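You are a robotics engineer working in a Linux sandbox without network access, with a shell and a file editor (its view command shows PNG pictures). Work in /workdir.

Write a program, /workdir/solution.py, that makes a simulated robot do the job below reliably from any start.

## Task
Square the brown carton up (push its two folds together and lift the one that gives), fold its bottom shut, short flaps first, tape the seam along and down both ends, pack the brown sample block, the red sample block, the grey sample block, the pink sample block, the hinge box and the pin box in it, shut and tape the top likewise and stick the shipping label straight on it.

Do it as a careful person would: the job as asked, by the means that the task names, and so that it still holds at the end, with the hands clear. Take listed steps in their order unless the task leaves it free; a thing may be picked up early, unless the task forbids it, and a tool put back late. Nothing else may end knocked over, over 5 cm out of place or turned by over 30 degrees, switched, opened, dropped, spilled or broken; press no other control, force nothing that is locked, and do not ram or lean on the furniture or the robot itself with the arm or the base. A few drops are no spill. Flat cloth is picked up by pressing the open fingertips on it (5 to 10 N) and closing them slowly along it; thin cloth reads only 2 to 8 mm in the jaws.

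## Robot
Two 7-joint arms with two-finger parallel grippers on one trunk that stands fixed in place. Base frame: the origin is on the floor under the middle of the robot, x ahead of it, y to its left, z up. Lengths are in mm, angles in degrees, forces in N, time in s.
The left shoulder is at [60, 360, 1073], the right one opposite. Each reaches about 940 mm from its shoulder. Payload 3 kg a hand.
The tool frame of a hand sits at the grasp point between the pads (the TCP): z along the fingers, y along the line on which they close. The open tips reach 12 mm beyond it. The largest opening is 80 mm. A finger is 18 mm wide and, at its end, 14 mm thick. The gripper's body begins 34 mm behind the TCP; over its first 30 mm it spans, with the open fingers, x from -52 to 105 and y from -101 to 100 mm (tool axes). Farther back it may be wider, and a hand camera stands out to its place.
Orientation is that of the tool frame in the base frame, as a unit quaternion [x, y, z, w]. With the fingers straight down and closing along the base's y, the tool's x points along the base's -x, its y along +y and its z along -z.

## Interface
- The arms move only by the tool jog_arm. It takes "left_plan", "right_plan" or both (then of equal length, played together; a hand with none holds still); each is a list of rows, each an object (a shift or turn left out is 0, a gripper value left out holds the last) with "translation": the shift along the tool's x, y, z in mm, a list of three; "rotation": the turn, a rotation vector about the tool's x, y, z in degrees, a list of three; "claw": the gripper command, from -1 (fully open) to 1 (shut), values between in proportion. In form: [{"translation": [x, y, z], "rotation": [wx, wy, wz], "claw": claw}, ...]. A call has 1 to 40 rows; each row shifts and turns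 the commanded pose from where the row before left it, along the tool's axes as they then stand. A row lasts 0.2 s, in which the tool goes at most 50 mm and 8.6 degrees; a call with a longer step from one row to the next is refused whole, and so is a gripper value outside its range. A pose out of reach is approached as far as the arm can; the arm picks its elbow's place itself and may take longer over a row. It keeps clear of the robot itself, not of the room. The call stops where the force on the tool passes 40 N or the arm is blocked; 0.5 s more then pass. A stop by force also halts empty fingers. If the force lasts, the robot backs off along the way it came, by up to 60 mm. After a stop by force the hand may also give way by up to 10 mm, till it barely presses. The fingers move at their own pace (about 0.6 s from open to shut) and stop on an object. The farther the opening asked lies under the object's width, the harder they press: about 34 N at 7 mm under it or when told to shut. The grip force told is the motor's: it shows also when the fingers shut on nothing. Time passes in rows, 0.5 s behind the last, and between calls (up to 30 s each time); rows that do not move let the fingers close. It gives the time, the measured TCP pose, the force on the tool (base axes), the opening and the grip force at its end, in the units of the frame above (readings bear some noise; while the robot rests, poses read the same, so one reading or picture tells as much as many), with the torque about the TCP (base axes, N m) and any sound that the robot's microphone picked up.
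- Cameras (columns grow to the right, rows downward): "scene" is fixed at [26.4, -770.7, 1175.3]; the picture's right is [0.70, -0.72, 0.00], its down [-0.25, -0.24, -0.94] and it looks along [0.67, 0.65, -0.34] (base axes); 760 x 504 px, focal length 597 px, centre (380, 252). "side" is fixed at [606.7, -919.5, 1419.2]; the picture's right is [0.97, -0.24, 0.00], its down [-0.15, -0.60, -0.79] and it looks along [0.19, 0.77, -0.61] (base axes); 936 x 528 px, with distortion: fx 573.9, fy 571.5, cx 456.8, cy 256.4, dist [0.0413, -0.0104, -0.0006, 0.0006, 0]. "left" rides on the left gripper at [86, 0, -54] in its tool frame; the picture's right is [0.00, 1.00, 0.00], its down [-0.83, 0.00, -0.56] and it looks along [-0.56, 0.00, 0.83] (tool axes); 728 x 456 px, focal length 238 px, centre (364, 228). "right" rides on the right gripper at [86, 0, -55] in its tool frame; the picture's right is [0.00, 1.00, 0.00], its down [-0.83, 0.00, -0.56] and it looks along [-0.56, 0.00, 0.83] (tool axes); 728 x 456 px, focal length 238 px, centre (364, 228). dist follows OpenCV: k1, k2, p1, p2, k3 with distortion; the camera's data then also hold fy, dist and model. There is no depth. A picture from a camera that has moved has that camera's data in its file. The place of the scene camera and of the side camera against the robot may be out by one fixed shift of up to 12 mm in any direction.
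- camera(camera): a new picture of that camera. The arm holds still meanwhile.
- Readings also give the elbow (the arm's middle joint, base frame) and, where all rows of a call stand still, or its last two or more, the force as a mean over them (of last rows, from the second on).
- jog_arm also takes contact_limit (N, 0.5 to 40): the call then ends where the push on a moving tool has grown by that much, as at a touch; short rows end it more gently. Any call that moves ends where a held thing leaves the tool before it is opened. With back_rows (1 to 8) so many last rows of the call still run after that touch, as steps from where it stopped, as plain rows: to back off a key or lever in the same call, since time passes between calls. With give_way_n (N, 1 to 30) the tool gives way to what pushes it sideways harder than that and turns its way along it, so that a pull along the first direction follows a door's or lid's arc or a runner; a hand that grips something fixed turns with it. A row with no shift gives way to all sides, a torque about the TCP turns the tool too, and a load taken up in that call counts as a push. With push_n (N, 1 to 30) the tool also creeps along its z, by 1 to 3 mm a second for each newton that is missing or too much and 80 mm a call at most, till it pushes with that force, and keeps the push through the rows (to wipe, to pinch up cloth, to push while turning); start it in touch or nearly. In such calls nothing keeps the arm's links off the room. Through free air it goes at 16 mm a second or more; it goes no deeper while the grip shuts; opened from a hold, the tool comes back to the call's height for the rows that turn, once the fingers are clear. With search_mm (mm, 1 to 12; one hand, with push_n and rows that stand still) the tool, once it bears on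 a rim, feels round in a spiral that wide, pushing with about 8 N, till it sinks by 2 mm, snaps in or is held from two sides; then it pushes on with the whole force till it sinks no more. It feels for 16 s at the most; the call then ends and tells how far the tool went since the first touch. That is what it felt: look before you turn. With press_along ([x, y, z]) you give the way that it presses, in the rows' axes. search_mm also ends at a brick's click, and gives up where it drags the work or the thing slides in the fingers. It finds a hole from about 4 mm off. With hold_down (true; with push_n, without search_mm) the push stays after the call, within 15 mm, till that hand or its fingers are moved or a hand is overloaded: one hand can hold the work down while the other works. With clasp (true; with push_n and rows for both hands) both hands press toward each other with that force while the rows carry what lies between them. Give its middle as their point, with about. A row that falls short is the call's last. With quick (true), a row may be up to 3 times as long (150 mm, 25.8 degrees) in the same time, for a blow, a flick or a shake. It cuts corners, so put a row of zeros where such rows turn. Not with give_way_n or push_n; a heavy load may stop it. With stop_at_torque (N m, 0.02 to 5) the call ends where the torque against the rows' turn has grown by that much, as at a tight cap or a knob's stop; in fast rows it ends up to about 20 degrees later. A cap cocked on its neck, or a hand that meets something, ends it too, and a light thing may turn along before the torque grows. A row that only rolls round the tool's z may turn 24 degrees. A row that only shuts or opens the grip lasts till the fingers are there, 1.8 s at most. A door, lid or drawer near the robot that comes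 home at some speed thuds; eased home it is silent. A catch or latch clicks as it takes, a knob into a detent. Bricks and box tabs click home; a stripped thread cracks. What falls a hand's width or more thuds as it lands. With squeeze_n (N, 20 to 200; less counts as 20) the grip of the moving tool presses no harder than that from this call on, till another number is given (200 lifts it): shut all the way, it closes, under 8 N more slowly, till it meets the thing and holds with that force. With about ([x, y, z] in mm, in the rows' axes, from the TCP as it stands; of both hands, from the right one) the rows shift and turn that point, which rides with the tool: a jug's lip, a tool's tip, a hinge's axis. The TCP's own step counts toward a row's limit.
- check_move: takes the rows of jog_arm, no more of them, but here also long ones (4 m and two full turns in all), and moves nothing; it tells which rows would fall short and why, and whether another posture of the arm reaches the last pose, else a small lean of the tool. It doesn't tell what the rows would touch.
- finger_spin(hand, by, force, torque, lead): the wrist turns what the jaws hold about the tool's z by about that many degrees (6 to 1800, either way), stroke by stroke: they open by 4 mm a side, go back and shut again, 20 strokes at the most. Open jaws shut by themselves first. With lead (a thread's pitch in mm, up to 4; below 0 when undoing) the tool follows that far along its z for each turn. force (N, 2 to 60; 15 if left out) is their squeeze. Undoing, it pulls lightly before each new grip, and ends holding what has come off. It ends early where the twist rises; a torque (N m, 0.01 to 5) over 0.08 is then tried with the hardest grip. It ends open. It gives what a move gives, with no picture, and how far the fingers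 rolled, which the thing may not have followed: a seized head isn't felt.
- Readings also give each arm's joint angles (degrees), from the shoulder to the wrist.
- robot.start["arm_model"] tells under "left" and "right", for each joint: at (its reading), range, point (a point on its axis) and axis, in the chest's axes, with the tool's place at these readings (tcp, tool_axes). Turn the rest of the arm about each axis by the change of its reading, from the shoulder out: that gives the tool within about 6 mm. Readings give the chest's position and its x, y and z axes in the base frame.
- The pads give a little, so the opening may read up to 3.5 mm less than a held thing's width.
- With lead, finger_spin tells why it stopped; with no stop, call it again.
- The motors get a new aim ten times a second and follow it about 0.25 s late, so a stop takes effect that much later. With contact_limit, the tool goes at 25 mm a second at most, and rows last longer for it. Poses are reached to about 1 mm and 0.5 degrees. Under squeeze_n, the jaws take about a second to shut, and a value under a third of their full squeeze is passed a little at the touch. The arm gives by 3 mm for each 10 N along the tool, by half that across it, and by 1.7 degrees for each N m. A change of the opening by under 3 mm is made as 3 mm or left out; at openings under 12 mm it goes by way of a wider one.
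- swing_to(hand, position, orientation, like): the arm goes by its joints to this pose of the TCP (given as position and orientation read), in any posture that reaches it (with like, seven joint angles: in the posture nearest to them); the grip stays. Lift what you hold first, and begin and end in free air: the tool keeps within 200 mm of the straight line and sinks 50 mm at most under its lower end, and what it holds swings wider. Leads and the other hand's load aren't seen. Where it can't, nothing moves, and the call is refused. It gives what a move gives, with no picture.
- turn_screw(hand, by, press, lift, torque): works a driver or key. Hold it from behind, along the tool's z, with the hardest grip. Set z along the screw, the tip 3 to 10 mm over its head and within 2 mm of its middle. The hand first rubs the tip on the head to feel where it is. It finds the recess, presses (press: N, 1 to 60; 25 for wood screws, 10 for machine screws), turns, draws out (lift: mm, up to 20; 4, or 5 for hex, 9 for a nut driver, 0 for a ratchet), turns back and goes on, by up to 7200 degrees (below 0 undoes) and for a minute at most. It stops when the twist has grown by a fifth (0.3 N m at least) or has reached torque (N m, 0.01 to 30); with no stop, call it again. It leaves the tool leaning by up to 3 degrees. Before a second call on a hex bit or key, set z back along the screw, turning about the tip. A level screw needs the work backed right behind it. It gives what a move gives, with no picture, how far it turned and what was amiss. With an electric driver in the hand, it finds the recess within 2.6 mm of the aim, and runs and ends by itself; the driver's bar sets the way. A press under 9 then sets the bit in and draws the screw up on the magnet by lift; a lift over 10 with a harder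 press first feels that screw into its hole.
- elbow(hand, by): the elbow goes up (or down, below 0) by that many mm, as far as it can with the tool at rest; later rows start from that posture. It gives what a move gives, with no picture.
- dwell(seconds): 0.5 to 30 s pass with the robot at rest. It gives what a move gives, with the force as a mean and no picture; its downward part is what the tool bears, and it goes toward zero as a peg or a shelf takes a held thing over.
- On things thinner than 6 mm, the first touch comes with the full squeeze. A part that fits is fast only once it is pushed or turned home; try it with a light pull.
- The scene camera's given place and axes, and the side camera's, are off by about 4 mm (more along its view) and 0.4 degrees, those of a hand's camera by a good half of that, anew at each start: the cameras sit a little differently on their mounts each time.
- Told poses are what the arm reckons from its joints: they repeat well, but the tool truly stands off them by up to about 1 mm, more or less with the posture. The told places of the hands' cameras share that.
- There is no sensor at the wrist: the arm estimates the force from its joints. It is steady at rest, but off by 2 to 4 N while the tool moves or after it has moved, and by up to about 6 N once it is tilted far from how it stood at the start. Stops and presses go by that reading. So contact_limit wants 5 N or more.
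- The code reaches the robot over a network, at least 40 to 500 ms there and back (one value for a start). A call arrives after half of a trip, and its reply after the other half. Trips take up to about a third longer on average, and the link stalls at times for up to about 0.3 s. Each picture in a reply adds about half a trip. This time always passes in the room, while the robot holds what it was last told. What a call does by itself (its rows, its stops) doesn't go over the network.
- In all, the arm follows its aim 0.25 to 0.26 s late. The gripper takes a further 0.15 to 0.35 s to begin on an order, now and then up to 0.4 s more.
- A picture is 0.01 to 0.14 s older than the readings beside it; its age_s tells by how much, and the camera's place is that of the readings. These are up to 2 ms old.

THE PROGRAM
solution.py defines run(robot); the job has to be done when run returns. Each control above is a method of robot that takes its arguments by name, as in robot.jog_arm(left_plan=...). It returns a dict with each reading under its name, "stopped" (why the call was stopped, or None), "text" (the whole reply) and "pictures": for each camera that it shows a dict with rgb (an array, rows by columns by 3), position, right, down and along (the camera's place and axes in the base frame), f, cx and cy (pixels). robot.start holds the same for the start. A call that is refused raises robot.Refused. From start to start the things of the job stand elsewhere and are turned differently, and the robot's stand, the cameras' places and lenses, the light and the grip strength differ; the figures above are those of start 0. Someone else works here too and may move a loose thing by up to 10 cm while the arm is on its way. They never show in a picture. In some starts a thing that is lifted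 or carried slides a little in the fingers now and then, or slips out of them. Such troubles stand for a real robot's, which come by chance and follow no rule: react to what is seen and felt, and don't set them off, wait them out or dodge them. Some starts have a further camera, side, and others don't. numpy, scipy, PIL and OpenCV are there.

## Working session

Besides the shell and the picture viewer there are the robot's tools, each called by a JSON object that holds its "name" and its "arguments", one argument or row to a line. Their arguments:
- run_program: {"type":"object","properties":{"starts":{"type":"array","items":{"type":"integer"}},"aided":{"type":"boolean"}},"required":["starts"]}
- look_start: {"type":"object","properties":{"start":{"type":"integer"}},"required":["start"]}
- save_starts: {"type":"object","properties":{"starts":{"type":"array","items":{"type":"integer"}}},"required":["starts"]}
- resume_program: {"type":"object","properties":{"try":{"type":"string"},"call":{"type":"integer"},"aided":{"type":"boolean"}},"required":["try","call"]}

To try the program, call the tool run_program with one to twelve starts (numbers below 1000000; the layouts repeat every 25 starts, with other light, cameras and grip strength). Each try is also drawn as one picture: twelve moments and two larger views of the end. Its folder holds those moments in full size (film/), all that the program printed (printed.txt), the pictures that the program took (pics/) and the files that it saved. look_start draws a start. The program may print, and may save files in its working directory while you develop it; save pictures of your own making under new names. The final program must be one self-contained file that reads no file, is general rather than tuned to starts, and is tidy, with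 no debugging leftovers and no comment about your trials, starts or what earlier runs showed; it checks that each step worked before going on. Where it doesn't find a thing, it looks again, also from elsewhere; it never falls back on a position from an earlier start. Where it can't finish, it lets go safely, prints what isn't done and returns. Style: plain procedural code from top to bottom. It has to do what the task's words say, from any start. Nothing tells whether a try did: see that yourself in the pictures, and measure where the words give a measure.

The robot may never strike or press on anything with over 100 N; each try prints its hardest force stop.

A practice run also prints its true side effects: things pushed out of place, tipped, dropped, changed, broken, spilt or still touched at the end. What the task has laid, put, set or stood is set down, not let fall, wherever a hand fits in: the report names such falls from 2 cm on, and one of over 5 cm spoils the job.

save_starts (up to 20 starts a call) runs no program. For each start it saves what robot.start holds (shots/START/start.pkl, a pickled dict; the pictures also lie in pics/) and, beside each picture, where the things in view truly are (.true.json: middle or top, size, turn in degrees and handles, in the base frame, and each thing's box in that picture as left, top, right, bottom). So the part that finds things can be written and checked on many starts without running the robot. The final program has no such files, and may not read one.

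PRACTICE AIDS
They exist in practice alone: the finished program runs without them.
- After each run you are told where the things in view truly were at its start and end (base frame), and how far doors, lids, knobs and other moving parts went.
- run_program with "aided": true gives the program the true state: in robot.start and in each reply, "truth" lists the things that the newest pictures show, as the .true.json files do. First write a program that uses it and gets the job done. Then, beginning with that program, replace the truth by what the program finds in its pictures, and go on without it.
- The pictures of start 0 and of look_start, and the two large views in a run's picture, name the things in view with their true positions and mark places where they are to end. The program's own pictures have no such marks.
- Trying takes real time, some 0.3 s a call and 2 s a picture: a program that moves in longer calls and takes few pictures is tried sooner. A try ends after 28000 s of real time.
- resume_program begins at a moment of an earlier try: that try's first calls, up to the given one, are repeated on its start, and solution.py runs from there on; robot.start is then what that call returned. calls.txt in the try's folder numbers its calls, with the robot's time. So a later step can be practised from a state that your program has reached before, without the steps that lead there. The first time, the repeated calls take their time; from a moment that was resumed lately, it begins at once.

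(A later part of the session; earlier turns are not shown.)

View /workdir/runs/089_start212/film.png

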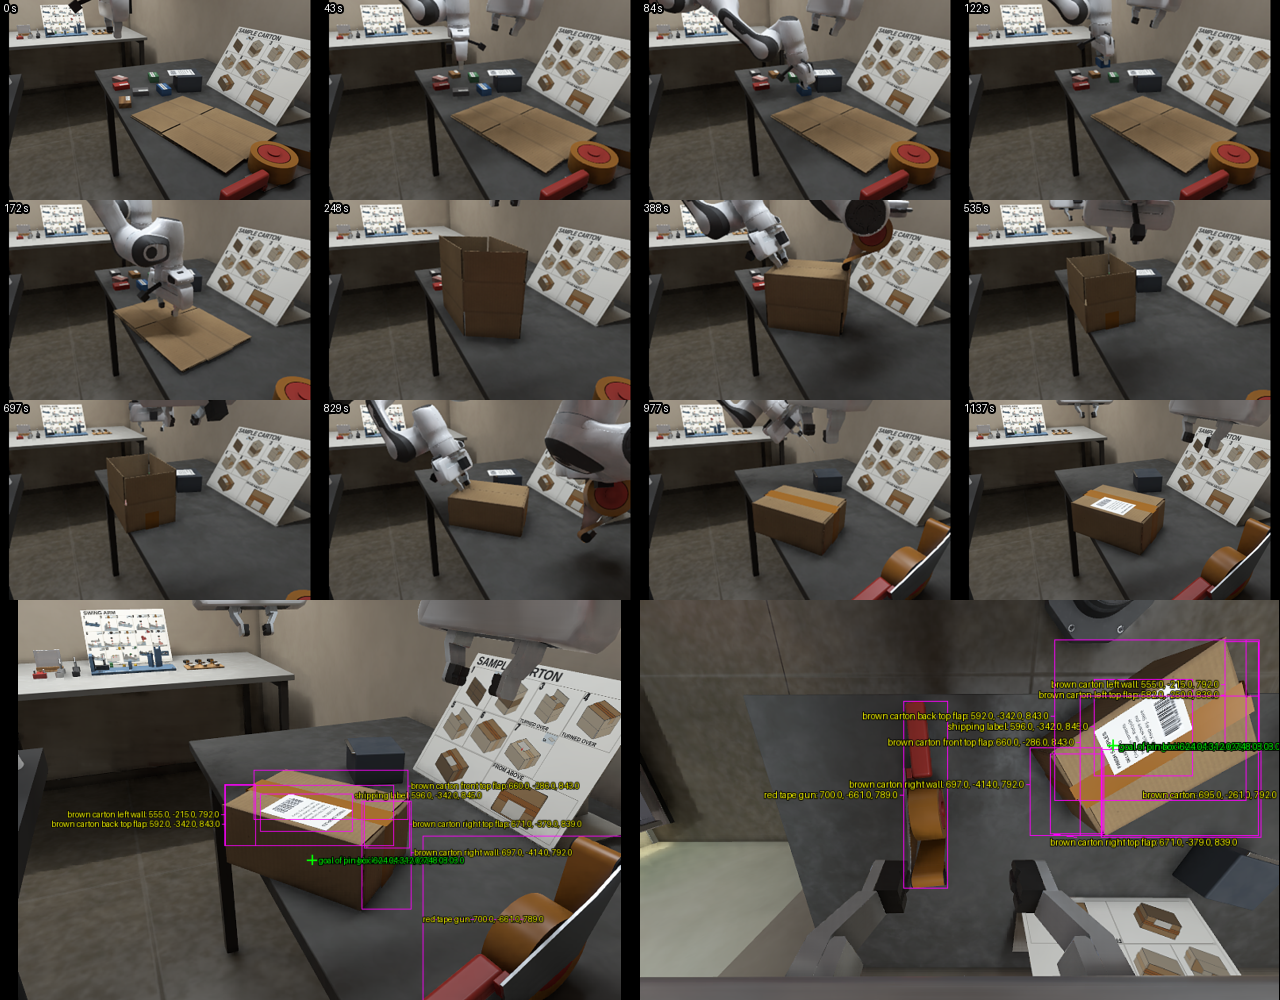

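```bash
cd /workdir && wc -l src/*.py && cat src/a_base.py src/b_arm.py
```

```text
   76 src/a_base.py
  255 src/b_arm.py
  325 src/c_see.py
   91 src/d_survey.py
  148 src/e_gun.py
  236 src/f_items.py
  136 src/g_square.py
   87 src/h_flaps.py
  163 src/i_tape.py
   66 src/j_turn.py
   48 src/k_pack.py
  111 src/l_label.py
   71 src/m_run.py
 1813 total
"""Erects a flat carton, tapes its bottom, packs it, tapes its top and labels it.

Lengths are in mm, angles in degrees. A pose is a pair (position, rotation matrix) in the base frame.
"""
import re

import cv2
import numpy as np
from scipy.spatial.transform import Rotation

X, Y, Z = np.eye(3)
DOWN = np.diag([-1.0, 1.0, -1.0])
HANDS = ("left", "right")
SIDE = {"left": 1, "right": -1}

TABLE = 740.0
TABLE_FRONT = 535.0

state = {}


class Trouble(Exception):
    """A step that could not be done."""


# ---------------------------------------------------------------- geometry

def vec(*values):
    return np.array(values, float)


def unit(v):
    return np.asarray(v, float) / np.linalg.norm(v)


def sin(angle):
    return np.sin(np.radians(angle))


def cos(angle):
    return np.cos(np.radians(angle))


def wrap(angle, period=360):
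    return (angle + period / 2) % period - period / 2


def rot(axis, angle):
    return Rotation.from_rotvec(unit(axis) * np.radians(angle)).as_matrix()


def tool(z, x):
    """The rotation of a hand whose fingers point along z and whose camera stands out toward x."""
    z = unit(z)
    x = unit(x - z * np.dot(x, z))
    return np.column_stack([x, np.cross(z, x), z])


def cuboid(low, high):
    return np.array([[x, y, z] for x in (low[0], high[0]) for y in (low[1], high[1]) for z in (low[2], high[2])], float)


def lattice(low, high, step=13):
    grid = np.meshgrid(*(np.linspace(a, b, int(np.ceil(abs(b - a) / step)) + 1) for a, b in zip(low, high)))
    return np.stack(grid, -1).reshape(-1, 3)


def disc(centre, radius):
    angles = np.arange(0, 360, 12)
    return np.asarray(centre, float) + radius * np.column_stack([cos(angles), sin(angles), 0 * angles])


def placed(parts, x, y, yaw, z=TABLE):
    turn = rot(Z, yaw)
    return [part @ turn.T + vec(x, y, z) for part in parts]


# ---------------------------------------------------------------- the arms

LINKS = ((0, 333, 0), (0, 0, -90), (0, 316, 90), (82.5, 0, 90), (-82.5, 384, -90), (0, 0, 90), (88, 0, 90))
LOWEST = vec(-164, -99, -164, -174, -164, 1, -164)
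HIGHEST = vec(164, 99, 164, -6, 164, 213, 164)
REST = {"left": (vec(560, 150, 1100), DOWN), "right": (vec(540, -600, 1100), DOWN)}


def shoulder(hand):
    return vec(60, 360 * SIDE[hand], 1073)


def link_angles(hand, readings):
    s = -SIDE[hand]
    return vec(s, 1, s, -1, s, -1, s) * readings + vec(0, 0, 0, 0, 0, 180, 45 * s)


def tool_pose(hand, angles):
    position, turn = shoulder(hand) - 333 * Z, np.eye(3)
    for (offset, length, twist), angle in zip(LINKS, angles):
        position = position + offset * turn[:, 0]
        turn = turn @ rot(X, twist) @ rot(Z, angle)
        position = position + length * turn[:, 2]
    return position + 207 * turn[:, 2], turn @ rot(Z, 180 + 45 * SIDE[hand])


def postures(hand, pose):
    """All sets of link angles that reach the pose, for every second degree of the last joint."""
    def back(turn, angles):
        return turn @ Rotation.from_rotvec(-np.nan_to_num(angles)[:, None] * Z).as_matrix()

    position, turn = pose[:2]
    quarter = rot(X, 90)
    q7 = np.radians(np.arange(-164, 165, 2))
    link6 = back(turn @ rot(Z, -180 - 45 * SIDE[hand]), q7) @ quarter.T
    span = shoulder(hand) - (position - 207 * turn[:, 2] - 88 * link6[:, :, 0])
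    span6 = np.einsum("nji,nj->ni", link6, span)
    upper, lower = np.hypot(316, 82.5), np.hypot(384, 82.5)
    found = []
    with np.errstate(invalid="ignore"):
        q4 = np.arccos((upper ** 2 + lower ** 2 - (span ** 2).sum(1)) / (2 * upper * lower))
        q4 += np.arctan2(316, 82.5) + np.arctan2(384, 82.5) - 2 * np.pi
        across = 82.5 - 82.5 * np.cos(q4) - 316 * np.sin(q4)
        bend = np.arccos((82.5 * np.sin(q4) - 316 * np.cos(q4) - 384) / np.hypot(span6[:, 0], span6[:, 1]))
        for wrist in (1, -1):
            q6 = (np.arctan2(span6[:, 0], span6[:, 1]) + wrist * bend) % (2 * np.pi)
            link5 = back(link6, q6) @ quarter.T
            span5 = np.einsum("nji,nj->ni", link5, span)
            q5 = np.arctan2(-span5[:, 1] / across, span5[:, 0] / across)
            link3 = back(back(link5, q5) @ quarter, q4) @ quarter.T
            for k in (1, -1):
                q1 = np.arctan2(k * link3[:, 1, 2], k * link3[:, 0, 2])
                q2 = k * np.arccos(np.clip(link3[:, 2, 2], -1, 1))
                q3 = np.arctan2(k * link3[:, 2, 1], -k * link3[:, 2, 0])
                found.append(np.degrees(np.column_stack([q1, q2, q3, q4, q5, q6, q7])))
        found = np.vstack(found)
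        return found[((found > LOWEST) & (found < HIGHEST)).all(1)]


def joint_room(angles):
    return np.minimum(angles - LOWEST, HIGHEST - angles)


def leeway(hand, pose):
    """How far the joints can keep off their limits in that pose; 0 if it is out of reach."""
    return joint_room(postures(hand, pose)).min(1).max(initial=0)


def reachable(hand, pose):
    """Whether the arm gets there elbow up, with room left in all its joints."""
    found = postures(hand, pose)
    return bool(((joint_room(found).min(1) > 14) & (np.abs(found[:, 2]) < 50) & (np.abs(found[:, 4]) < 90)).any())


def note(reply):
    state["now"].update(reply)
    state["heard"] += " ".join(re.findall(r"heard: (.*)", reply["text"])) + " "
    return reply


def measured(hand):
    now = state["now"]
    return np.array(now[hand + "_position"], float), Rotation.from_quat(now[hand + "_orientation"]).as_matrix()


def opening(hand):
    return state["now"][hand + "_opening"]


def aim(hand):
    """The pose that the hand was last told to take."""
    return state[hand, "aim"]


def shifted(pose, shift, *width):
    return (pose[0] + shift, pose[1], *width)


def rows_to(start, goal, steps):
    spin = Rotation.from_matrix(start[1].T @ goal[1]).as_rotvec() / steps
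    rows = []
    for k in range(steps):
        turn = start[1] @ Rotation.from_rotvec(spin * k).as_matrix()
        rows.append({"translation": (turn.T @ (goal[0] - start[0]) / steps).tolist(), "rotation": np.degrees(spin).tolist()})
        if len(goal) > 2:
            rows[-1]["claw"] = float(np.clip(1 - goal[2] / 40, -1, 1))
    return rows


def move(left=None, right=None, speed=200, turn=40, **options):
    """Leads the hands in step through waypoints (position, rotation[, opening]).

    Gives True if a touch under contact_limit ended the move; any other stop is a Trouble.
    A stop also takes the press off a hand that holds something down, so that hand is then told its pose again.
    """
    paths = {hand: path if isinstance(path, list) else [path] for hand, path in zip(HANDS, (left, right)) if path}
    count = max(len(path) for path in paths.values())
    paths = {hand: path + path[-1:] * (count - len(path)) for hand, path in paths.items()}
    first = 0
    for _ in range(8):
        rows, waypoint_of_row = {hand: [] for hand in paths}, []
        for i in range(first, count):
            legs = {hand: (path[i - 1] if i > first else aim(hand), path[i]) for hand, path in paths.items()}
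            seconds = max(max(np.linalg.norm(b[0] - a[0]) / speed, np.degrees(Rotation.from_matrix(a[1].T @ b[1]).magnitude()) / turn)
                          for a, b in legs.values())
            steps = max(1, int(np.ceil(seconds / 0.2 - 1e-6)))
            waypoint_of_row += [i] * steps
            for hand, (a, b) in legs.items():
                rows[hand] += rows_to(a, b, steps)
        for done in range(0, len(waypoint_of_row), 40):
            reply = note(state["robot"].jog_arm(**{hand + "_plan": rows[hand][done:done + 40] for hand in rows}, **options))
            stop = reply["stopped"] or "".join(re.findall(r".*out of reach.*", reply["text"]))
            if stop:
                break
        else:
            state.update({(hand, "aim"): path[-1][:2] for hand, path in paths.items()})
            return False
        eased = {hand: aim(hand) for hand in HANDS if hand not in paths and np.linalg.norm(aim(hand)[0] - measured(hand)[0]) > 2}
        state.update({(hand, "aim"): measured(hand) for hand in (HANDS if reply["stopped"] else paths)})
        touched = "as much as was asked" in stop or ("contact_limit" in options and "passed its limit" in stop and "back" not in stop)
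        if not touched and "held thing left" not in stop:
            raise Trouble(stop)
        if eased:
            move(**eased, speed=30)
        if touched:
            return True
        first = waypoint_of_row[min(done + int(re.search(r"row (\d+)", stop).group(1)), len(waypoint_of_row)) - 1]
    raise Trouble("the move was stopped again and again")


def move_both(steps, **options):
    """Like move, for a list of steps that each hold a waypoint for either hand."""
    return move(*([step[hand] for step in steps] for hand in HANDS), **options)


def settle(*hands):
    """Takes the pose of a hand that rests in free air for the one that it was told, which clears errors that add up."""
    note(state["robot"].dwell(seconds=0.5))
    state.update({(hand, "aim"): measured(hand) for hand in hands})


def grip(hand, width, **options):
    move(**{hand: shifted(aim(hand), 0, width)}, **options)


def hand_points(position, turn, width):
    """Points all over a hand in that pose."""
    boxes = [((-32, -101, -104), (32, 101, -34)), ((-52, -22, -94), (-32, 22, -34)), ((67, -18, -73), (105, 18, -35)),
             ((-46, -46, -260), (46, 46, -104))]
    for s in (1, -1):
        boxes += [((-9, s * width / 2, -12), (9, s * (width / 2 + 14), 12)), ((-10, s * (width / 2 + 3), -34), (10, s * (width / 2 + 26), -12))]
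    return np.vstack([lattice(*box) for box in boxes]) @ turn.T + position


def depth_in_carton(pose):
    """How far a hand in that pose would have to be raised to keep well clear of the opened carton."""
    if not state["shape"]:
        return 0
    values = state["carton"]
    corners, points = (points @ rot(Z, values[2]) for points in (np.vstack(carton_shape(values, *state["shape"][1:])), hand_points(*pose, 80)))
    low, high = corners.min(0) - 20, corners.max(0) + 20
    return (high[2] - points[((points > low) & (points < high)).all(1), 2]).max(initial=0)


def glide(hand, goal, like=None):
    """Waypoints to goal along which all joints turn evenly, to the posture nearest to the present one or to like.

    Where that way would sag or graze the carton, it is raised.
    """
    start = link_angles(hand, state["now"][hand + "_joint angles"])
    found = postures(hand, goal)
    if not len(found):
        raise Trouble(f"the {hand} arm can't reach {np.round(goal[0])}")
    wanted = start if like is None else like
    cost = ((found - wanted) ** 2).sum(1) + 6 * (np.maximum(0, 30 - joint_room(found)) ** 2).sum(1)
    if like is None:
        cost += 3 * (found[:, [2, 4]] ** 2).sum(1) + 1e6 * (joint_room(found).min(1) < 12)
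    change = found[cost.argmin()] - start
    steps = int(max(np.abs(change).max() / 7, np.linalg.norm(goal[0] - aim(hand)[0]) / 36)) + 1
    floor = min(goal[0][2], aim(hand)[0][2])
    way = [tool_pose(hand, start + change * k / steps) for k in range(1, steps)]
    way = [(np.maximum(position, (-np.inf, -np.inf, floor)), turn) for position, turn in way]
    depths, ks = vec(*map(depth_in_carton, way)), np.arange(1, steps)
    lifts = [min((depths - 15 * np.abs(ks - k)).max(), 35 * k, 35 * (steps - k)) for k in ks]
    return [shifted(pose, lift * Z, *goal[2:]) for pose, lift in zip(way, lifts)] + [goal]


def travel(left=None, right=None, like=(None, None), **options):
    """Takes the hands through free air."""
    move(*(goal and glide(hand, goal, posture) for hand, goal, posture in zip(HANDS, (left, right), like)), speed=240, turn=42, **options)


def raised(hand, pose, z):
    """The pose at height z, drawn toward the shoulder if the arm doesn't reach that far up there."""
    inward = unit(vec(*(shoulder(hand) - pose[0])[:2], 0))
    poses = [(vec(*pose[0][:2], z) + pull * inward, *pose[1:]) for pull in range(0, 121, 10)]
    return next((above for above in poses if leeway(hand, shifted(above, -4 * inward)) > 10), poses[0])


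def rise(hand, z, **options):
    start = aim(hand)
    if start[0][2] < z:
        move(**{hand: [raised(hand, start, height) for height in (min(start[0][2] + 110, z), z)]}, **options)


def facing(hand, eye, target):
    """A pose that puts a hand's camera at eye, or as near to it as the arm can, looking at target."""
    for shift in sorted(lattice((-60, -60, 0), (60, 60, 90), 30), key=np.linalg.norm):
        along = unit(target - eye - shift)
        right = unit(np.cross(Z, along))
        turn = np.column_stack([right, np.cross(along, right), along]) @ np.array([unit(MOUNT[key]) for key in AXES])
        pose = eye + shift - turn @ MOUNT["position"], turn
        if leeway(hand, pose) > 20:
            return pose
    raise Trouble(f"the {hand} hand's camera can't be brought to {np.round(eye)}")


def arm_shape(hand):
    """The fingers, the gripper, the wrist and the forearm, generously."""
    position, turn = measured(hand)
    half = opening(hand) / 2
    parts = [cuboid((-13, s * (half - 4), -36), (13, s * (half + 22), 16)) for s in (1, -1)]
    parts += [cuboid((-36, -105, -108), (36, 105, -30)), cuboid((-56, -26, -100), (109, 26, -30)), cuboid((-60, -60, -290), (60, 60, -100))]
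    ball = cuboid((-80, -80, -80), (80, 80, 80))
    return [part @ turn.T + position for part in parts] + [np.vstack([ball + position - 230 * turn[:, 2], ball + state["now"][hand + "_elbow"]])]


def look(hand):
    """A picture from a hand's camera, with the other arm masked out."""
    pic = prepare(note(state["robot"].camera(camera=hand))["pictures"][hand], hand, opening(hand))
    ahead = [part for part in arm_shape(HANDS[hand == "left"]) if ((part - pic["position"]) @ pic["along"]).min() > 10]
    pic["free"] *= silhouette(pic, ahead) == 0
    return pic
```

```bash
cd /workdir && cat src/c_see.py src/d_survey.py
```

```text
# ---------------------------------------------------------------- seeing

AXES = ("right", "down", "along")
MOUNT = {"position": vec(85.6, 0, -54), "right": Y, "down": vec(-0.827, 0, -0.562), "along": vec(-0.562, 0, 0.827)}


def project(pic, points):
    rays = np.asarray(points, float) - pic["position"]
    depth = np.maximum(rays @ pic["along"], 5.0)
    column = pic["cx"] + pic["f"] * (rays @ pic["right"]) / depth
    row = pic["cy"] + pic["f"] * (rays @ pic["down"]) / depth
    return np.stack([column, row], -1) - 0.5


def silhouette(pic, parts, window=None, zoom=1.0):
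    """The picture of some convex parts, as a mask over a window (left, top, width, height)."""
    left, top, width, height = window or (0, 0) + pic["rgb"].shape[1::-1]
    mask = np.zeros((round(height * zoom), round(width * zoom)), np.uint8)
    for part in parts:
        corners = (np.clip(project(pic, part), -2000, 3000) - (left, top) + 0.5) * zoom - 0.5
        cv2.fillConvexPoly(mask, cv2.convexHull(np.round(corners * 16).astype(np.int32)), 255, cv2.LINE_8, 4)
    return mask


def from_above(pic, image, z, area, step):
    """The image laid onto the level plane z; rows run along x and columns along y."""
    xs, ys = np.meshgrid(np.arange(area[0], area[1], step), np.arange(area[2], area[3], step), indexing="ij")
    pixels = project(pic, np.stack([xs, ys, np.full(xs.shape, z)], -1)).astype(np.float32)
    return cv2.remap(image, pixels[..., 0], pixels[..., 1], cv2.INTER_LINEAR)


def prepare(pic, hand, opening):
    """Adds to a hand's picture which pixels are free of the hand, and its colours against the table's."""
    pic = dict(pic, **{key: np.array(pic[key], float) for key in MOUNT})
    turn = np.column_stack([pic[key] for key in AXES]) @ np.array([MOUNT[key] for key in AXES])
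    pic["position"] += turn @ state.get((hand, "mount error"), np.zeros(3))
    parts = [cuboid((-32, -101, -45), (32, 101, -32))]
    for s in (1, -1):
        parts.append(cuboid((-11, s * (opening / 2 - 3), -14), (11, s * (opening / 2 + 17), 14)))
        parts.append(cuboid((-12, s * (opening / 2 - 3), -36), (12, s * (opening / 2 + 30), -10)))
    pic["free"] = (silhouette(dict(pic, **MOUNT), parts) == 0).astype(np.float32)
    logs = np.log(cv2.GaussianBlur(pic["rgb"].astype(np.float32), (0, 0), 0.6) + 4)
    if (hand, "grey") not in state:
        area = (TABLE_FRONT + 10, 880, -800, 300)
        samples = from_above(pic, logs, TABLE, area, 4)[from_above(pic, pic["free"], TABLE, area, 4) > 0.99]
        state[hand, "grey"] = np.median(samples[np.ptp(samples, axis=1) < 0.35], axis=0)
    logs = logs - state[hand, "grey"]
    unclipped = ramp(pic["rgb"].min(-1).astype(np.float32), 250, 200)
    pic["red"], pic["blue"] = ((logs[..., k] - logs[..., 1]) * unclipped for k in (0, 2))
    pic["light"] = logs.mean(-1)
    return pic


def mount_error(pics):
    """How far a camera sits off its mount, from where the black pads of the open fingers show in its pictures."""
    def pads(shift):
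        return [cuboid((-8.2, s * 39.9, -3.7), (8.2, s * 49.0, 11.1)) - shift for s in (1, -1)]

    light = np.max([pic["light"] for pic in pics], axis=0)
    pic = dict(pics[0], free=np.ones_like(light), **MOUNT)
    black = np.percentile(light[silhouette(pic, pads(0)) > 0], 40)
    shift, quality = fit(pads, (0, 0, 0), (5, 5, 5), [(pic, ramp(light, black + 0.5, black + 0.2))], (8, 4, 2))
    return shift if quality > 0.6 else np.zeros(3)


def ramp(values, zero, one):
    return np.clip((values - zero) / (one - zero), 0, 1).astype(np.float32)


def colour_mask(pic, colour):
    """How much each pixel looks like that colour, from 0 to 1."""
    red, blue, light = pic["red"], pic["blue"], pic["light"]
    glaring = ramp(pic["rgb"][..., 0].astype(np.float32), 200, 225)
    if colour == "brown":
        tinted = ramp(red - blue, 0.2, 0.42) * ramp(blue, -0.08, -0.18) * ramp(red, -0.05, 0.05)
        return np.maximum(tinted, glaring * ramp(blue, -0.04, -0.09)) * ramp(red + blue, 0.45, 0.25)
    if colour == "red":
        return ramp(red, 0.25, 0.5) * ramp(red + blue, 0.2, 0.4)
    if colour == "pink":
        tinted = ramp(red + blue, 0.03, 0.12) * ramp(red, 0.03, 0.1) * ramp(blue, -0.25, -0.15)
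        return np.maximum(tinted, glaring * ramp(blue, -0.08, -0.04)) * ramp(red, 0.55, 0.4)
    if colour == "blue":
        return ramp(blue - red, 0.25, 0.5) * ramp(blue, 0.0, 0.15)
    if colour == "green":
        return ramp(-red - blue, 0.2, 0.45)
    small = cv2.resize(light, None, fx=0.25, fy=0.25, interpolation=cv2.INTER_AREA)
    around = cv2.medianBlur(np.uint8(np.clip(128 + 50 * small, 0, 255)), 55)
    lighter = light - cv2.resize((around.astype(np.float32) - 128) / 50, light.shape[::-1])
    clipped = ramp(pic["rgb"].min(-1).astype(np.float32), 215, 240)
    return ramp(np.hypot(red, blue), 0.2, 0.1) * np.maximum(ramp(lighter, 0.5, 0.8), clipped)


def fit(shape, guess, spread, views, blurs=(8, 4, 2, 1)):
    """Bends the parameters of shape till its silhouette covers the masks of views, [(picture, mask), ...].

    Gives the parameters, and the share of the outline that the masks bear out.
    """
    guess, spread = np.array(guess, float), np.array(spread, float)
    values = guess.copy()
    for blur in blurs:
        zoom, frames = min(1.0, 2.0 / blur), []
        for pic, mask in views:
            corners = project(pic, np.vstack(shape(values)))
            low = np.clip(corners.min(0) - 5 * blur - 10, 0, np.subtract(mask.shape[::-1], 32)).astype(int)
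            size = (np.clip(corners.max(0) + 5 * blur + 10, low + 32, mask.shape[::-1]).astype(int) - low) // 16 * 16
            crop = np.s_[low[1]:low[1] + size[1], low[0]:low[0] + size[0]]
            seen, free = (cv2.resize(image[crop], None, fx=zoom, fy=zoom, interpolation=cv2.INTER_AREA)
                          for image in (mask, pic["free"]))
            frames.append((pic, (*low, *size), seen, free))

        def misses(trial):
            parts, out = shape(trial), []
            for pic, window, seen, free in frames:
                drawn = cv2.resize(silhouette(pic, parts, window, 3 * zoom), seen.shape[::-1], interpolation=cv2.INTER_AREA)
                out.append(cv2.GaussianBlur((drawn / np.float32(255) - seen) * free, (0, 0), blur * zoom).ravel())
            return np.concatenate(out)

        size = 0.05 * blur
        for _ in range(8):
            slopes = np.array([misses(values + d) - misses(values - d) for d in np.diag(spread * size)]) / (2 * size)
            weight = 0.5 * np.eye(len(values))
            change = np.linalg.solve(slopes @ slopes.T + weight, weight @ ((guess - values) / spread) - slopes @ misses(values))
            values += change * spread
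            if np.abs(change).max() < 0.01 * blur:
                break
    good = total = 0
    for pic, mask in views:
        drawn = cv2.blur(silhouette(pic, shape(values)), (7, 7))
        for band, wanted in (((drawn > 190) & (drawn < 255), mask > 0.5), ((drawn > 0) & (drawn < 65), mask < 0.5)):
            good += (band * wanted * pic["free"]).sum()
            total += (band * pic["free"]).sum()
    return values, 2 * good / max(total, 60) - 1


def search(layers, area, step, yaws):
    """Where a pattern of rectangles fits best: (score, x, y, yaw).

    layers pairs each picture from above with its rectangles (weight, x0, x1, y0, y1).
    """
    reach = max(np.hypot(np.abs(box[1:3]).max(), np.abs(box[3:]).max()) for _, boxes in layers for box in boxes)
    half = int(reach / step) + 1
    xs, ys = np.mgrid[-half:half + 1, -half:half + 1] * step
    best = (-9.0, 0, 0, 0)
    for yaw in yaws:
        u, v = xs * cos(yaw) + ys * sin(yaw), ys * cos(yaw) - xs * sin(yaw)
        score = 0
        for image, boxes in layers:
            kernel = np.zeros(u.shape, np.float32)
            for weight, x0, x1, y0, y1 in boxes:
                inside = ramp(np.minimum(u - x0, x1 - u), -step / 2, step / 2) * ramp(np.minimum(v - y0, y1 - v), -step / 2, step / 2)
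                kernel += weight * inside / inside.sum()
            score = score + cv2.filter2D(image, -1, kernel, borderType=cv2.BORDER_CONSTANT)
        i, j = np.unravel_index(score.argmax(), score.shape)
        best = max(best, (float(score[i, j]), area[0] + i * step, area[2] + j * step, yaw))
    return best


# ---------------------------------------------------------------- the things of the job

BLOCK, SMALL_BOX = (70, 48, 22), (72, 45, 32)
ITEMS = {"brown sample block": ("brown", BLOCK), "red sample block": ("red", BLOCK),
         "grey sample block": ("grey", BLOCK), "pink sample block": ("pink", BLOCK),
         "hinge box": ("blue", SMALL_BOX), "pin box": ("green", SMALL_BOX)}


def flat_shape(values):
    """The flat carton by the middle of its outline; its folds run along its x."""
    return placed([cuboid((-50.5, -204.5, 9), (50.5, 204.5, 11)), cuboid((-135.5, -201, 9), (135.5, 201, 11))], *values)


def see_flat_carton(pic):
    mask = colour_mask(pic, "brown")
    area = (470, 1000, -800, 150)
    top = from_above(pic, (2 * mask - 1) * pic["free"], TABLE + 12, area, 6)
    _, *guess = search([(top, [(2, -136, 136, -205, 205), (-1, -156, 156, -225, 225)])], area, 6, range(-45, 46, 5))
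    return fit(flat_shape, guess, (10, 10, 3), [(pic, mask)], (4, 2, 1))


def stances(name):
    """An item's size along its x, y and z when it lies flat, stands on its side and stands on its end."""
    length, width, height = ITEMS[name][1]
    return (length, width, height), (length, height, width), (width, height, length)


def item_bounds(size):
    return (-size[0] / 2, -size[1] / 2, 0), (size[0] / 2, size[1] / 2, size[2])


def item_shape(size, values):
    return placed([cuboid(*item_bounds(size))], *values)


def see_grey_block(pic, size, area, step, yaws):
    """Finds the grey block by the edges of its top, which is only a little lighter than the table."""
    a, b = size[0] / 2 - 1, size[1] / 2 - 1
    images = pic["light"], cv2.erode(pic["free"], np.ones((7, 7))), ramp(np.hypot(pic["red"], pic["blue"]), 0.08, 0.16)
    light, free, tinted = (from_above(pic, image, TABLE + size[2], area, step) for image in images)
    edges = np.tanh((light - cv2.GaussianBlur(light, (0, 0), 4 / step)) / 0.08) * free
    outline = [(weight * (a + k) * (b + k) / (4 * (a + b)), -a - k, a + k, -b - k, b + k) for weight, k in ((2, 0), (-1, -4), (-1, 4))]
    score, *values = search([(edges, outline), (tinted, [(-2, 3 - a, a - 3, 3 - b, b - 3)])], area, step, yaws)
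    return vec(*values), float(ramp(np.array(score), 0.6, 1.3))


def see_item_near(pic, name, size, guess, blurs=(4, 2, 1)):
    """Fits an item of that size, with its white sticker, that is about at guess."""
    colour, (x, y, yaw) = ITEMS[name][0], guess
    if colour == "grey":
        return see_grey_block(pic, size, (x - 60, x + 60, y - 60, y + 60), 1, yaw + np.arange(-15, 16, 1.5))
    near = silhouette(pic, item_shape((size[0] + 6, size[1] - 2, size[2]), guess)) / np.float32(255)
    sticker = near * ramp(np.hypot(pic["red"], pic["blue"]), 0.3, 0.2) * ramp(pic["light"], 0.1, 0.4)
    return fit(lambda values: item_shape(size, values), guess, (8, 8, 12), [(pic, np.maximum(colour_mask(pic, colour), sticker))], blurs)


def see_item(pic, name, size, others):
    """Finds an item of that size on the table, outside the shapes of the others."""
    colour, a, b = ITEMS[name][0], size[0] / 2, size[1] / 2
    area = (TABLE_FRONT - 25, 940, -260, state["table end"] + 20)
    pic = dict(pic, free=pic["free"] * (silhouette(pic, others) == 0))
    if colour == "grey":
        return see_item_near(pic, name, size, see_grey_block(pic, size, area, 2, range(0, 180, 6))[0])
    body = from_above(pic, colour_mask(pic, colour) * pic["free"], TABLE + 0.6 * size[2], area, 3)
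    body = cv2.morphologyEx(cv2.medianBlur(body, 5), cv2.MORPH_CLOSE, np.ones((9, 9)))
    score, x, y, yaw = search([(body, [(3, -a, a, -b, b), (-3, -a - 16, a + 16, -b - 16, b + 16)])], area, 3, range(0, 180, 15))
    guesses = [see_item_near(pic, name, size, (x, y, yaw + turn), (8, 4))[0] for turn in (0, 45, 90, 135)]
    values, quality = max((see_item_near(pic, name, size, guess) for guess in guesses), key=lambda found: found[1])
    return values, quality if score > 0.6 else 0


def gun_shape(values, on_back):
    """The red parts of the tape gun, by the middle of its handle; x runs toward the roller.

    When it lies on its back, its side plate hides most of the roll's hub.
    """
    if on_back:
        hub = disc((130, -27, 51), 36)
        return placed([cuboid((-59, -12, 9), (71, 10, 37)), hub[hub[:, 1] < -37]], *values)
    return placed([cuboid((-59, -10, 15), (71, 12, 43)), disc((130, 27, 53), 36)], *values)


def see_gun(pic):
    """Finds the tape gun: x, y, yaw and whether it lies on its back."""
    mask = colour_mask(pic, "red")
    area = (500, 1000, -1000, -380)
    top = from_above(pic, (2 * mask - 1) * pic["free"], TABLE + 45, area, 4)
    handle = [(1.5, -62, 62, -11, 11), (-1.5, -80, 62, -35, 35)]
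    hubs = ([(1, 104, 156, 1, 53)], [(0.5, 112, 148, -60, -40), (-0.5, 104, 156, -30, 10)])
    (score, *guess), on_back = max((search([(top, handle + hub)], area, 4, range(-174, 181, 6)), k) for k, hub in enumerate(hubs))
    values, quality = fit(lambda values: gun_shape(values, on_back), guess, (8, 8, 4), [(pic, mask)], (4, 2, 1))
    return vec(*values, on_back), quality if score > 1.5 else 0


def feeder_shape(values):
    """The feeder under the label at values, and the label's free end."""
    return placed([cuboid((-35, -62, 0), (87, 62, 77)), cuboid((-60, -41, 70), (0, 41, 77))], *values)


def see_label(pic, height=75, area=(700, 1050, -300, 300)):
    """Finds the label at that height over the table: on its feeder, unless told otherwise."""
    def shape(values, margin=0):
        return placed([cuboid((margin - 57, margin - 38, height), (57 - margin, 38 - margin, height))], *values)

    mask = cv2.morphologyEx(colour_mask(pic, "white"), cv2.MORPH_CLOSE, np.ones((5, 5)))
    top = from_above(pic, (2 * mask - 1) * pic["free"], TABLE + height, area, 4)
    score, *guess = search([(top, [(2, -57, 57, -38, 38), (-2, -72, 72, -53, 53)])], area, 4, range(-84, 91, 6))
    inside = silhouette(pic, shape(guess, 7)) / np.float32(255)
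    values, quality = fit(shape, guess, (8, 8, 6), [(pic, np.maximum(mask, inside))], (2, 1))
    return values, quality if score > 1.1 else 0


def see_table_end(pic):
    """The y at which the table ends on the left."""
    area = (TABLE_FRONT + 10, 900, 270, 560)
    top = from_above(pic, np.dstack([pic["light"], 3 * pic["blue"]]), TABLE, area, 2)
    edges = np.median(np.abs(top[:, 2:] - top[:, :-2]).sum(-1), axis=0)
    return area[2] + 2 * int(np.argmax(edges > 0.5 * edges.max()))


def carton_parts(shear, upper, lower):
    """The panels of the carton, stood on end about the middle of its walls, with its length along y.

    upper and lower are the angles of the near, far, left and right flaps: 0 in line with the wall, 90 shut.
    """
    side, normal = vec(sin(shear), -cos(shear), 0), vec(cos(shear), sin(shear), 0)
    walls = ((-85 * side, Y, -X), (85 * side, Y, X), (120 * Y, side, normal), (-120 * Y, side, -normal))
    parts = []
    for i, (middle, along, out) in enumerate(walls):
        wall, flap, hinge = (121, 119, 51) if i < 2 else (86, 80, 47)
        parts.append(middle + cuboid((-wall, 0, -hinge), (wall, 3.5, hinge)) @ [along, out, Z])
        for end, angle in ((Z, upper[i]), (-Z, lower[i])):
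            axes = [along, out * cos(angle) + end * sin(angle), end * cos(angle) - out * sin(angle)]
            parts.append(middle + hinge * end + cuboid((-flap, 0, 0), (flap, 3.5, 85)) @ axes)
    return parts


OPEN, SHUT = (0, 0, 0, 0), (90, 90, 90, 90)


def carton_pose(values, lying, lower):
    """The middle of the carton's walls, and its axes; a lying carton has its upper end toward the robot."""
    x, y, yaw, shear = values[:4]
    if lying:
        return vec(x, y, TABLE + 3.5 + 85 * sin(shear)), rot(Z, yaw) @ rot(Y, -90)
    return vec(x, y, TABLE + (52.5 if lower == SHUT else 137)), rot(Z, yaw)


def carton_shape(values, lower, lying=False):
    middle, turn = carton_pose(values, lying, lower)
    return [part @ turn.T + middle for part in carton_parts(values[3], values[4:], lower)]


def see_carton(pics, guess, upper, lower, lying=False):
    """Fits the opened carton: x, y, yaw, shear and the angles of its upper flaps."""
    def refine(values, blurs):
        return fit(lambda values: carton_shape(values, lower, lying), values, (10, 10, 4, 6, 6, 6, 6, 6), views, blurs)

    views = [(pic, colour_mask(pic, "brown")) for pic in pics]
    rough, _ = fit(lambda place: carton_shape([*place, guess[3], *upper], lower, lying), guess[:3], (20, 20, 8), views, (32, 16, 8))
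    values, quality = refine([*rough, guess[3], *upper], (8, 4, 2, 1))
    if upper[2] > upper[0]:
        for short_flaps in ((0, 90), (90, 0), (0, 0)):
            other, other_quality = refine([*values[:6], *short_flaps], (2,))
            if other_quality > quality + 0.02:
                values, quality = other, other_quality
    return values, quality

# ---------------------------------------------------------------- looking over the table

OVER_FLAPS = 990


def survey():
    """Finds how the cameras sit on their mounts, and where everything lies."""
    pics = {hand: [] for hand in HANDS}
    for left, right in (((646, 130, 1060, 0, 0), (620, -400, 1100, 0, 0)),
                        ((690, 190, 1030, 15, 15), (690, -560, 1050, 15, -15)),
                        ((670, 40, 1030, 8, -15), (690, -340, 1060, 18, 5))):
        travel(*((vec(x, y, z), rot(Z, yaw) @ rot(Y, pitch) @ DOWN, 80) for x, y, z, pitch, yaw in (left, right)))
        for hand in HANDS:
            pics[hand].append(note(state["robot"].camera(camera=hand))["pictures"][hand])
    for hand in HANDS:
        state[hand, "mount error"] = mount_error([prepare(pic, hand, 80) for pic in pics[hand]])
        pics[hand] = [prepare(pic, hand, 80) for pic in pics[hand]]
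    state["label"] = best_of(see_label, pics["left"], "the label")
    state["table end"] = np.median([see_table_end(pic) for pic in pics["left"]])
    state["gun"] = best_of(see_gun, pics["right"], "the tape gun")
    state["carton"] = best_of(see_flat_carton, pics["right"][::-1], "the carton")
    note_items(pics["left"], ITEMS)


def best_of(see, pics, what):
    """What see finds in the picture that shows it best."""
    best, best_quality = None, 0.5
    for pic in pics:
        values, quality = see(pic)
        if quality > best_quality:
            best, best_quality = values, quality
        if best_quality > 0.9:
            break
    if best is None:
        raise Trouble(what + " was not found")
    return best


def note_items(pics, names):
    """Notes where and how these items lie. It draws on further pictures only while one of them is in doubt."""
    carton = carton_shape(state["carton"], *state["shape"][1:]) if state["shape"] else flat_shape(state["carton"])
    qualities, places, sizes = dict.fromkeys(names, 0.5), {}, {}
    for pic in pics:
        for name in sorted(names, key=lambda name: ITEMS[name][0] == "grey"):
            others = [item_shape(sizes[other], places[other])[0] for other in places if other != name]
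            for size in stances(name):
                if qualities[name] < 0.85:
                    place, quality = see_item(pic, name, size, carton + feeder_shape(state["label"]) + others)
                    if quality > qualities[name]:
                        qualities[name], places[name], sizes[name] = quality, place, size
        if min(qualities.values()) >= 0.85:
            break
    for name in names:
        if name not in places:
            raise Trouble(f"the {name} was not found")
    state["items"], state["sizes"] = {name: places[name] for name in names}, sizes


def find_items():
    """Looks over the table again for the items that are still to be packed."""
    def pictures():
        for x, y, pitch, yaw in ((670, 110, 8, 0), (690, 220, 15, 15), (670, 20, 8, -15), (600, 120, 0, 0)):
            rise("left", OVER_FLAPS)
            travel(left=(vec(x, y, 1030), rot(Z, yaw) @ rot(Y, pitch) @ DOWN, 80))
            yield look("left")

    note_items(pictures(), list(state["items"]))


def find_carton(guess, upper, lower, lying=False):
    """Looks at the opened carton from both sides, and notes where it is and in what shape."""
    guesses = [vec(*guess[:4])]
    for lift, reach in ((0, 0), (70, -60), (30, 60)):
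        middle, turn = carton_pose(guess, lying, lower)
        target = middle + (0 if lying else 25) * Z
        height = middle[2] + (300 if lying else 290) + lift
        travel(*(facing(hand, vec(600 + reach, middle[1] + 330 * SIDE[hand], height), target) for hand in HANDS))
        state["views"] = [look(hand) for hand in HANDS]
        for start in guesses:
            values, quality = see_carton(state["views"], start, upper, lower, lying)
            if quality > 0.55:
                state["carton"], state["shape"] = values, (upper, lower, lying)
                return values
        guesses = [vec(*values[:2], guess[2] + yaw, guess[3]) for yaw in (0, 30, -30)]
    raise Trouble("the carton was not found")


def carton_is_at(place, slack=20):
    values = state["carton"]
    return np.linalg.norm(values[:2] - place[:2]) < slack and abs(values[2] - place[2]) < 7
```

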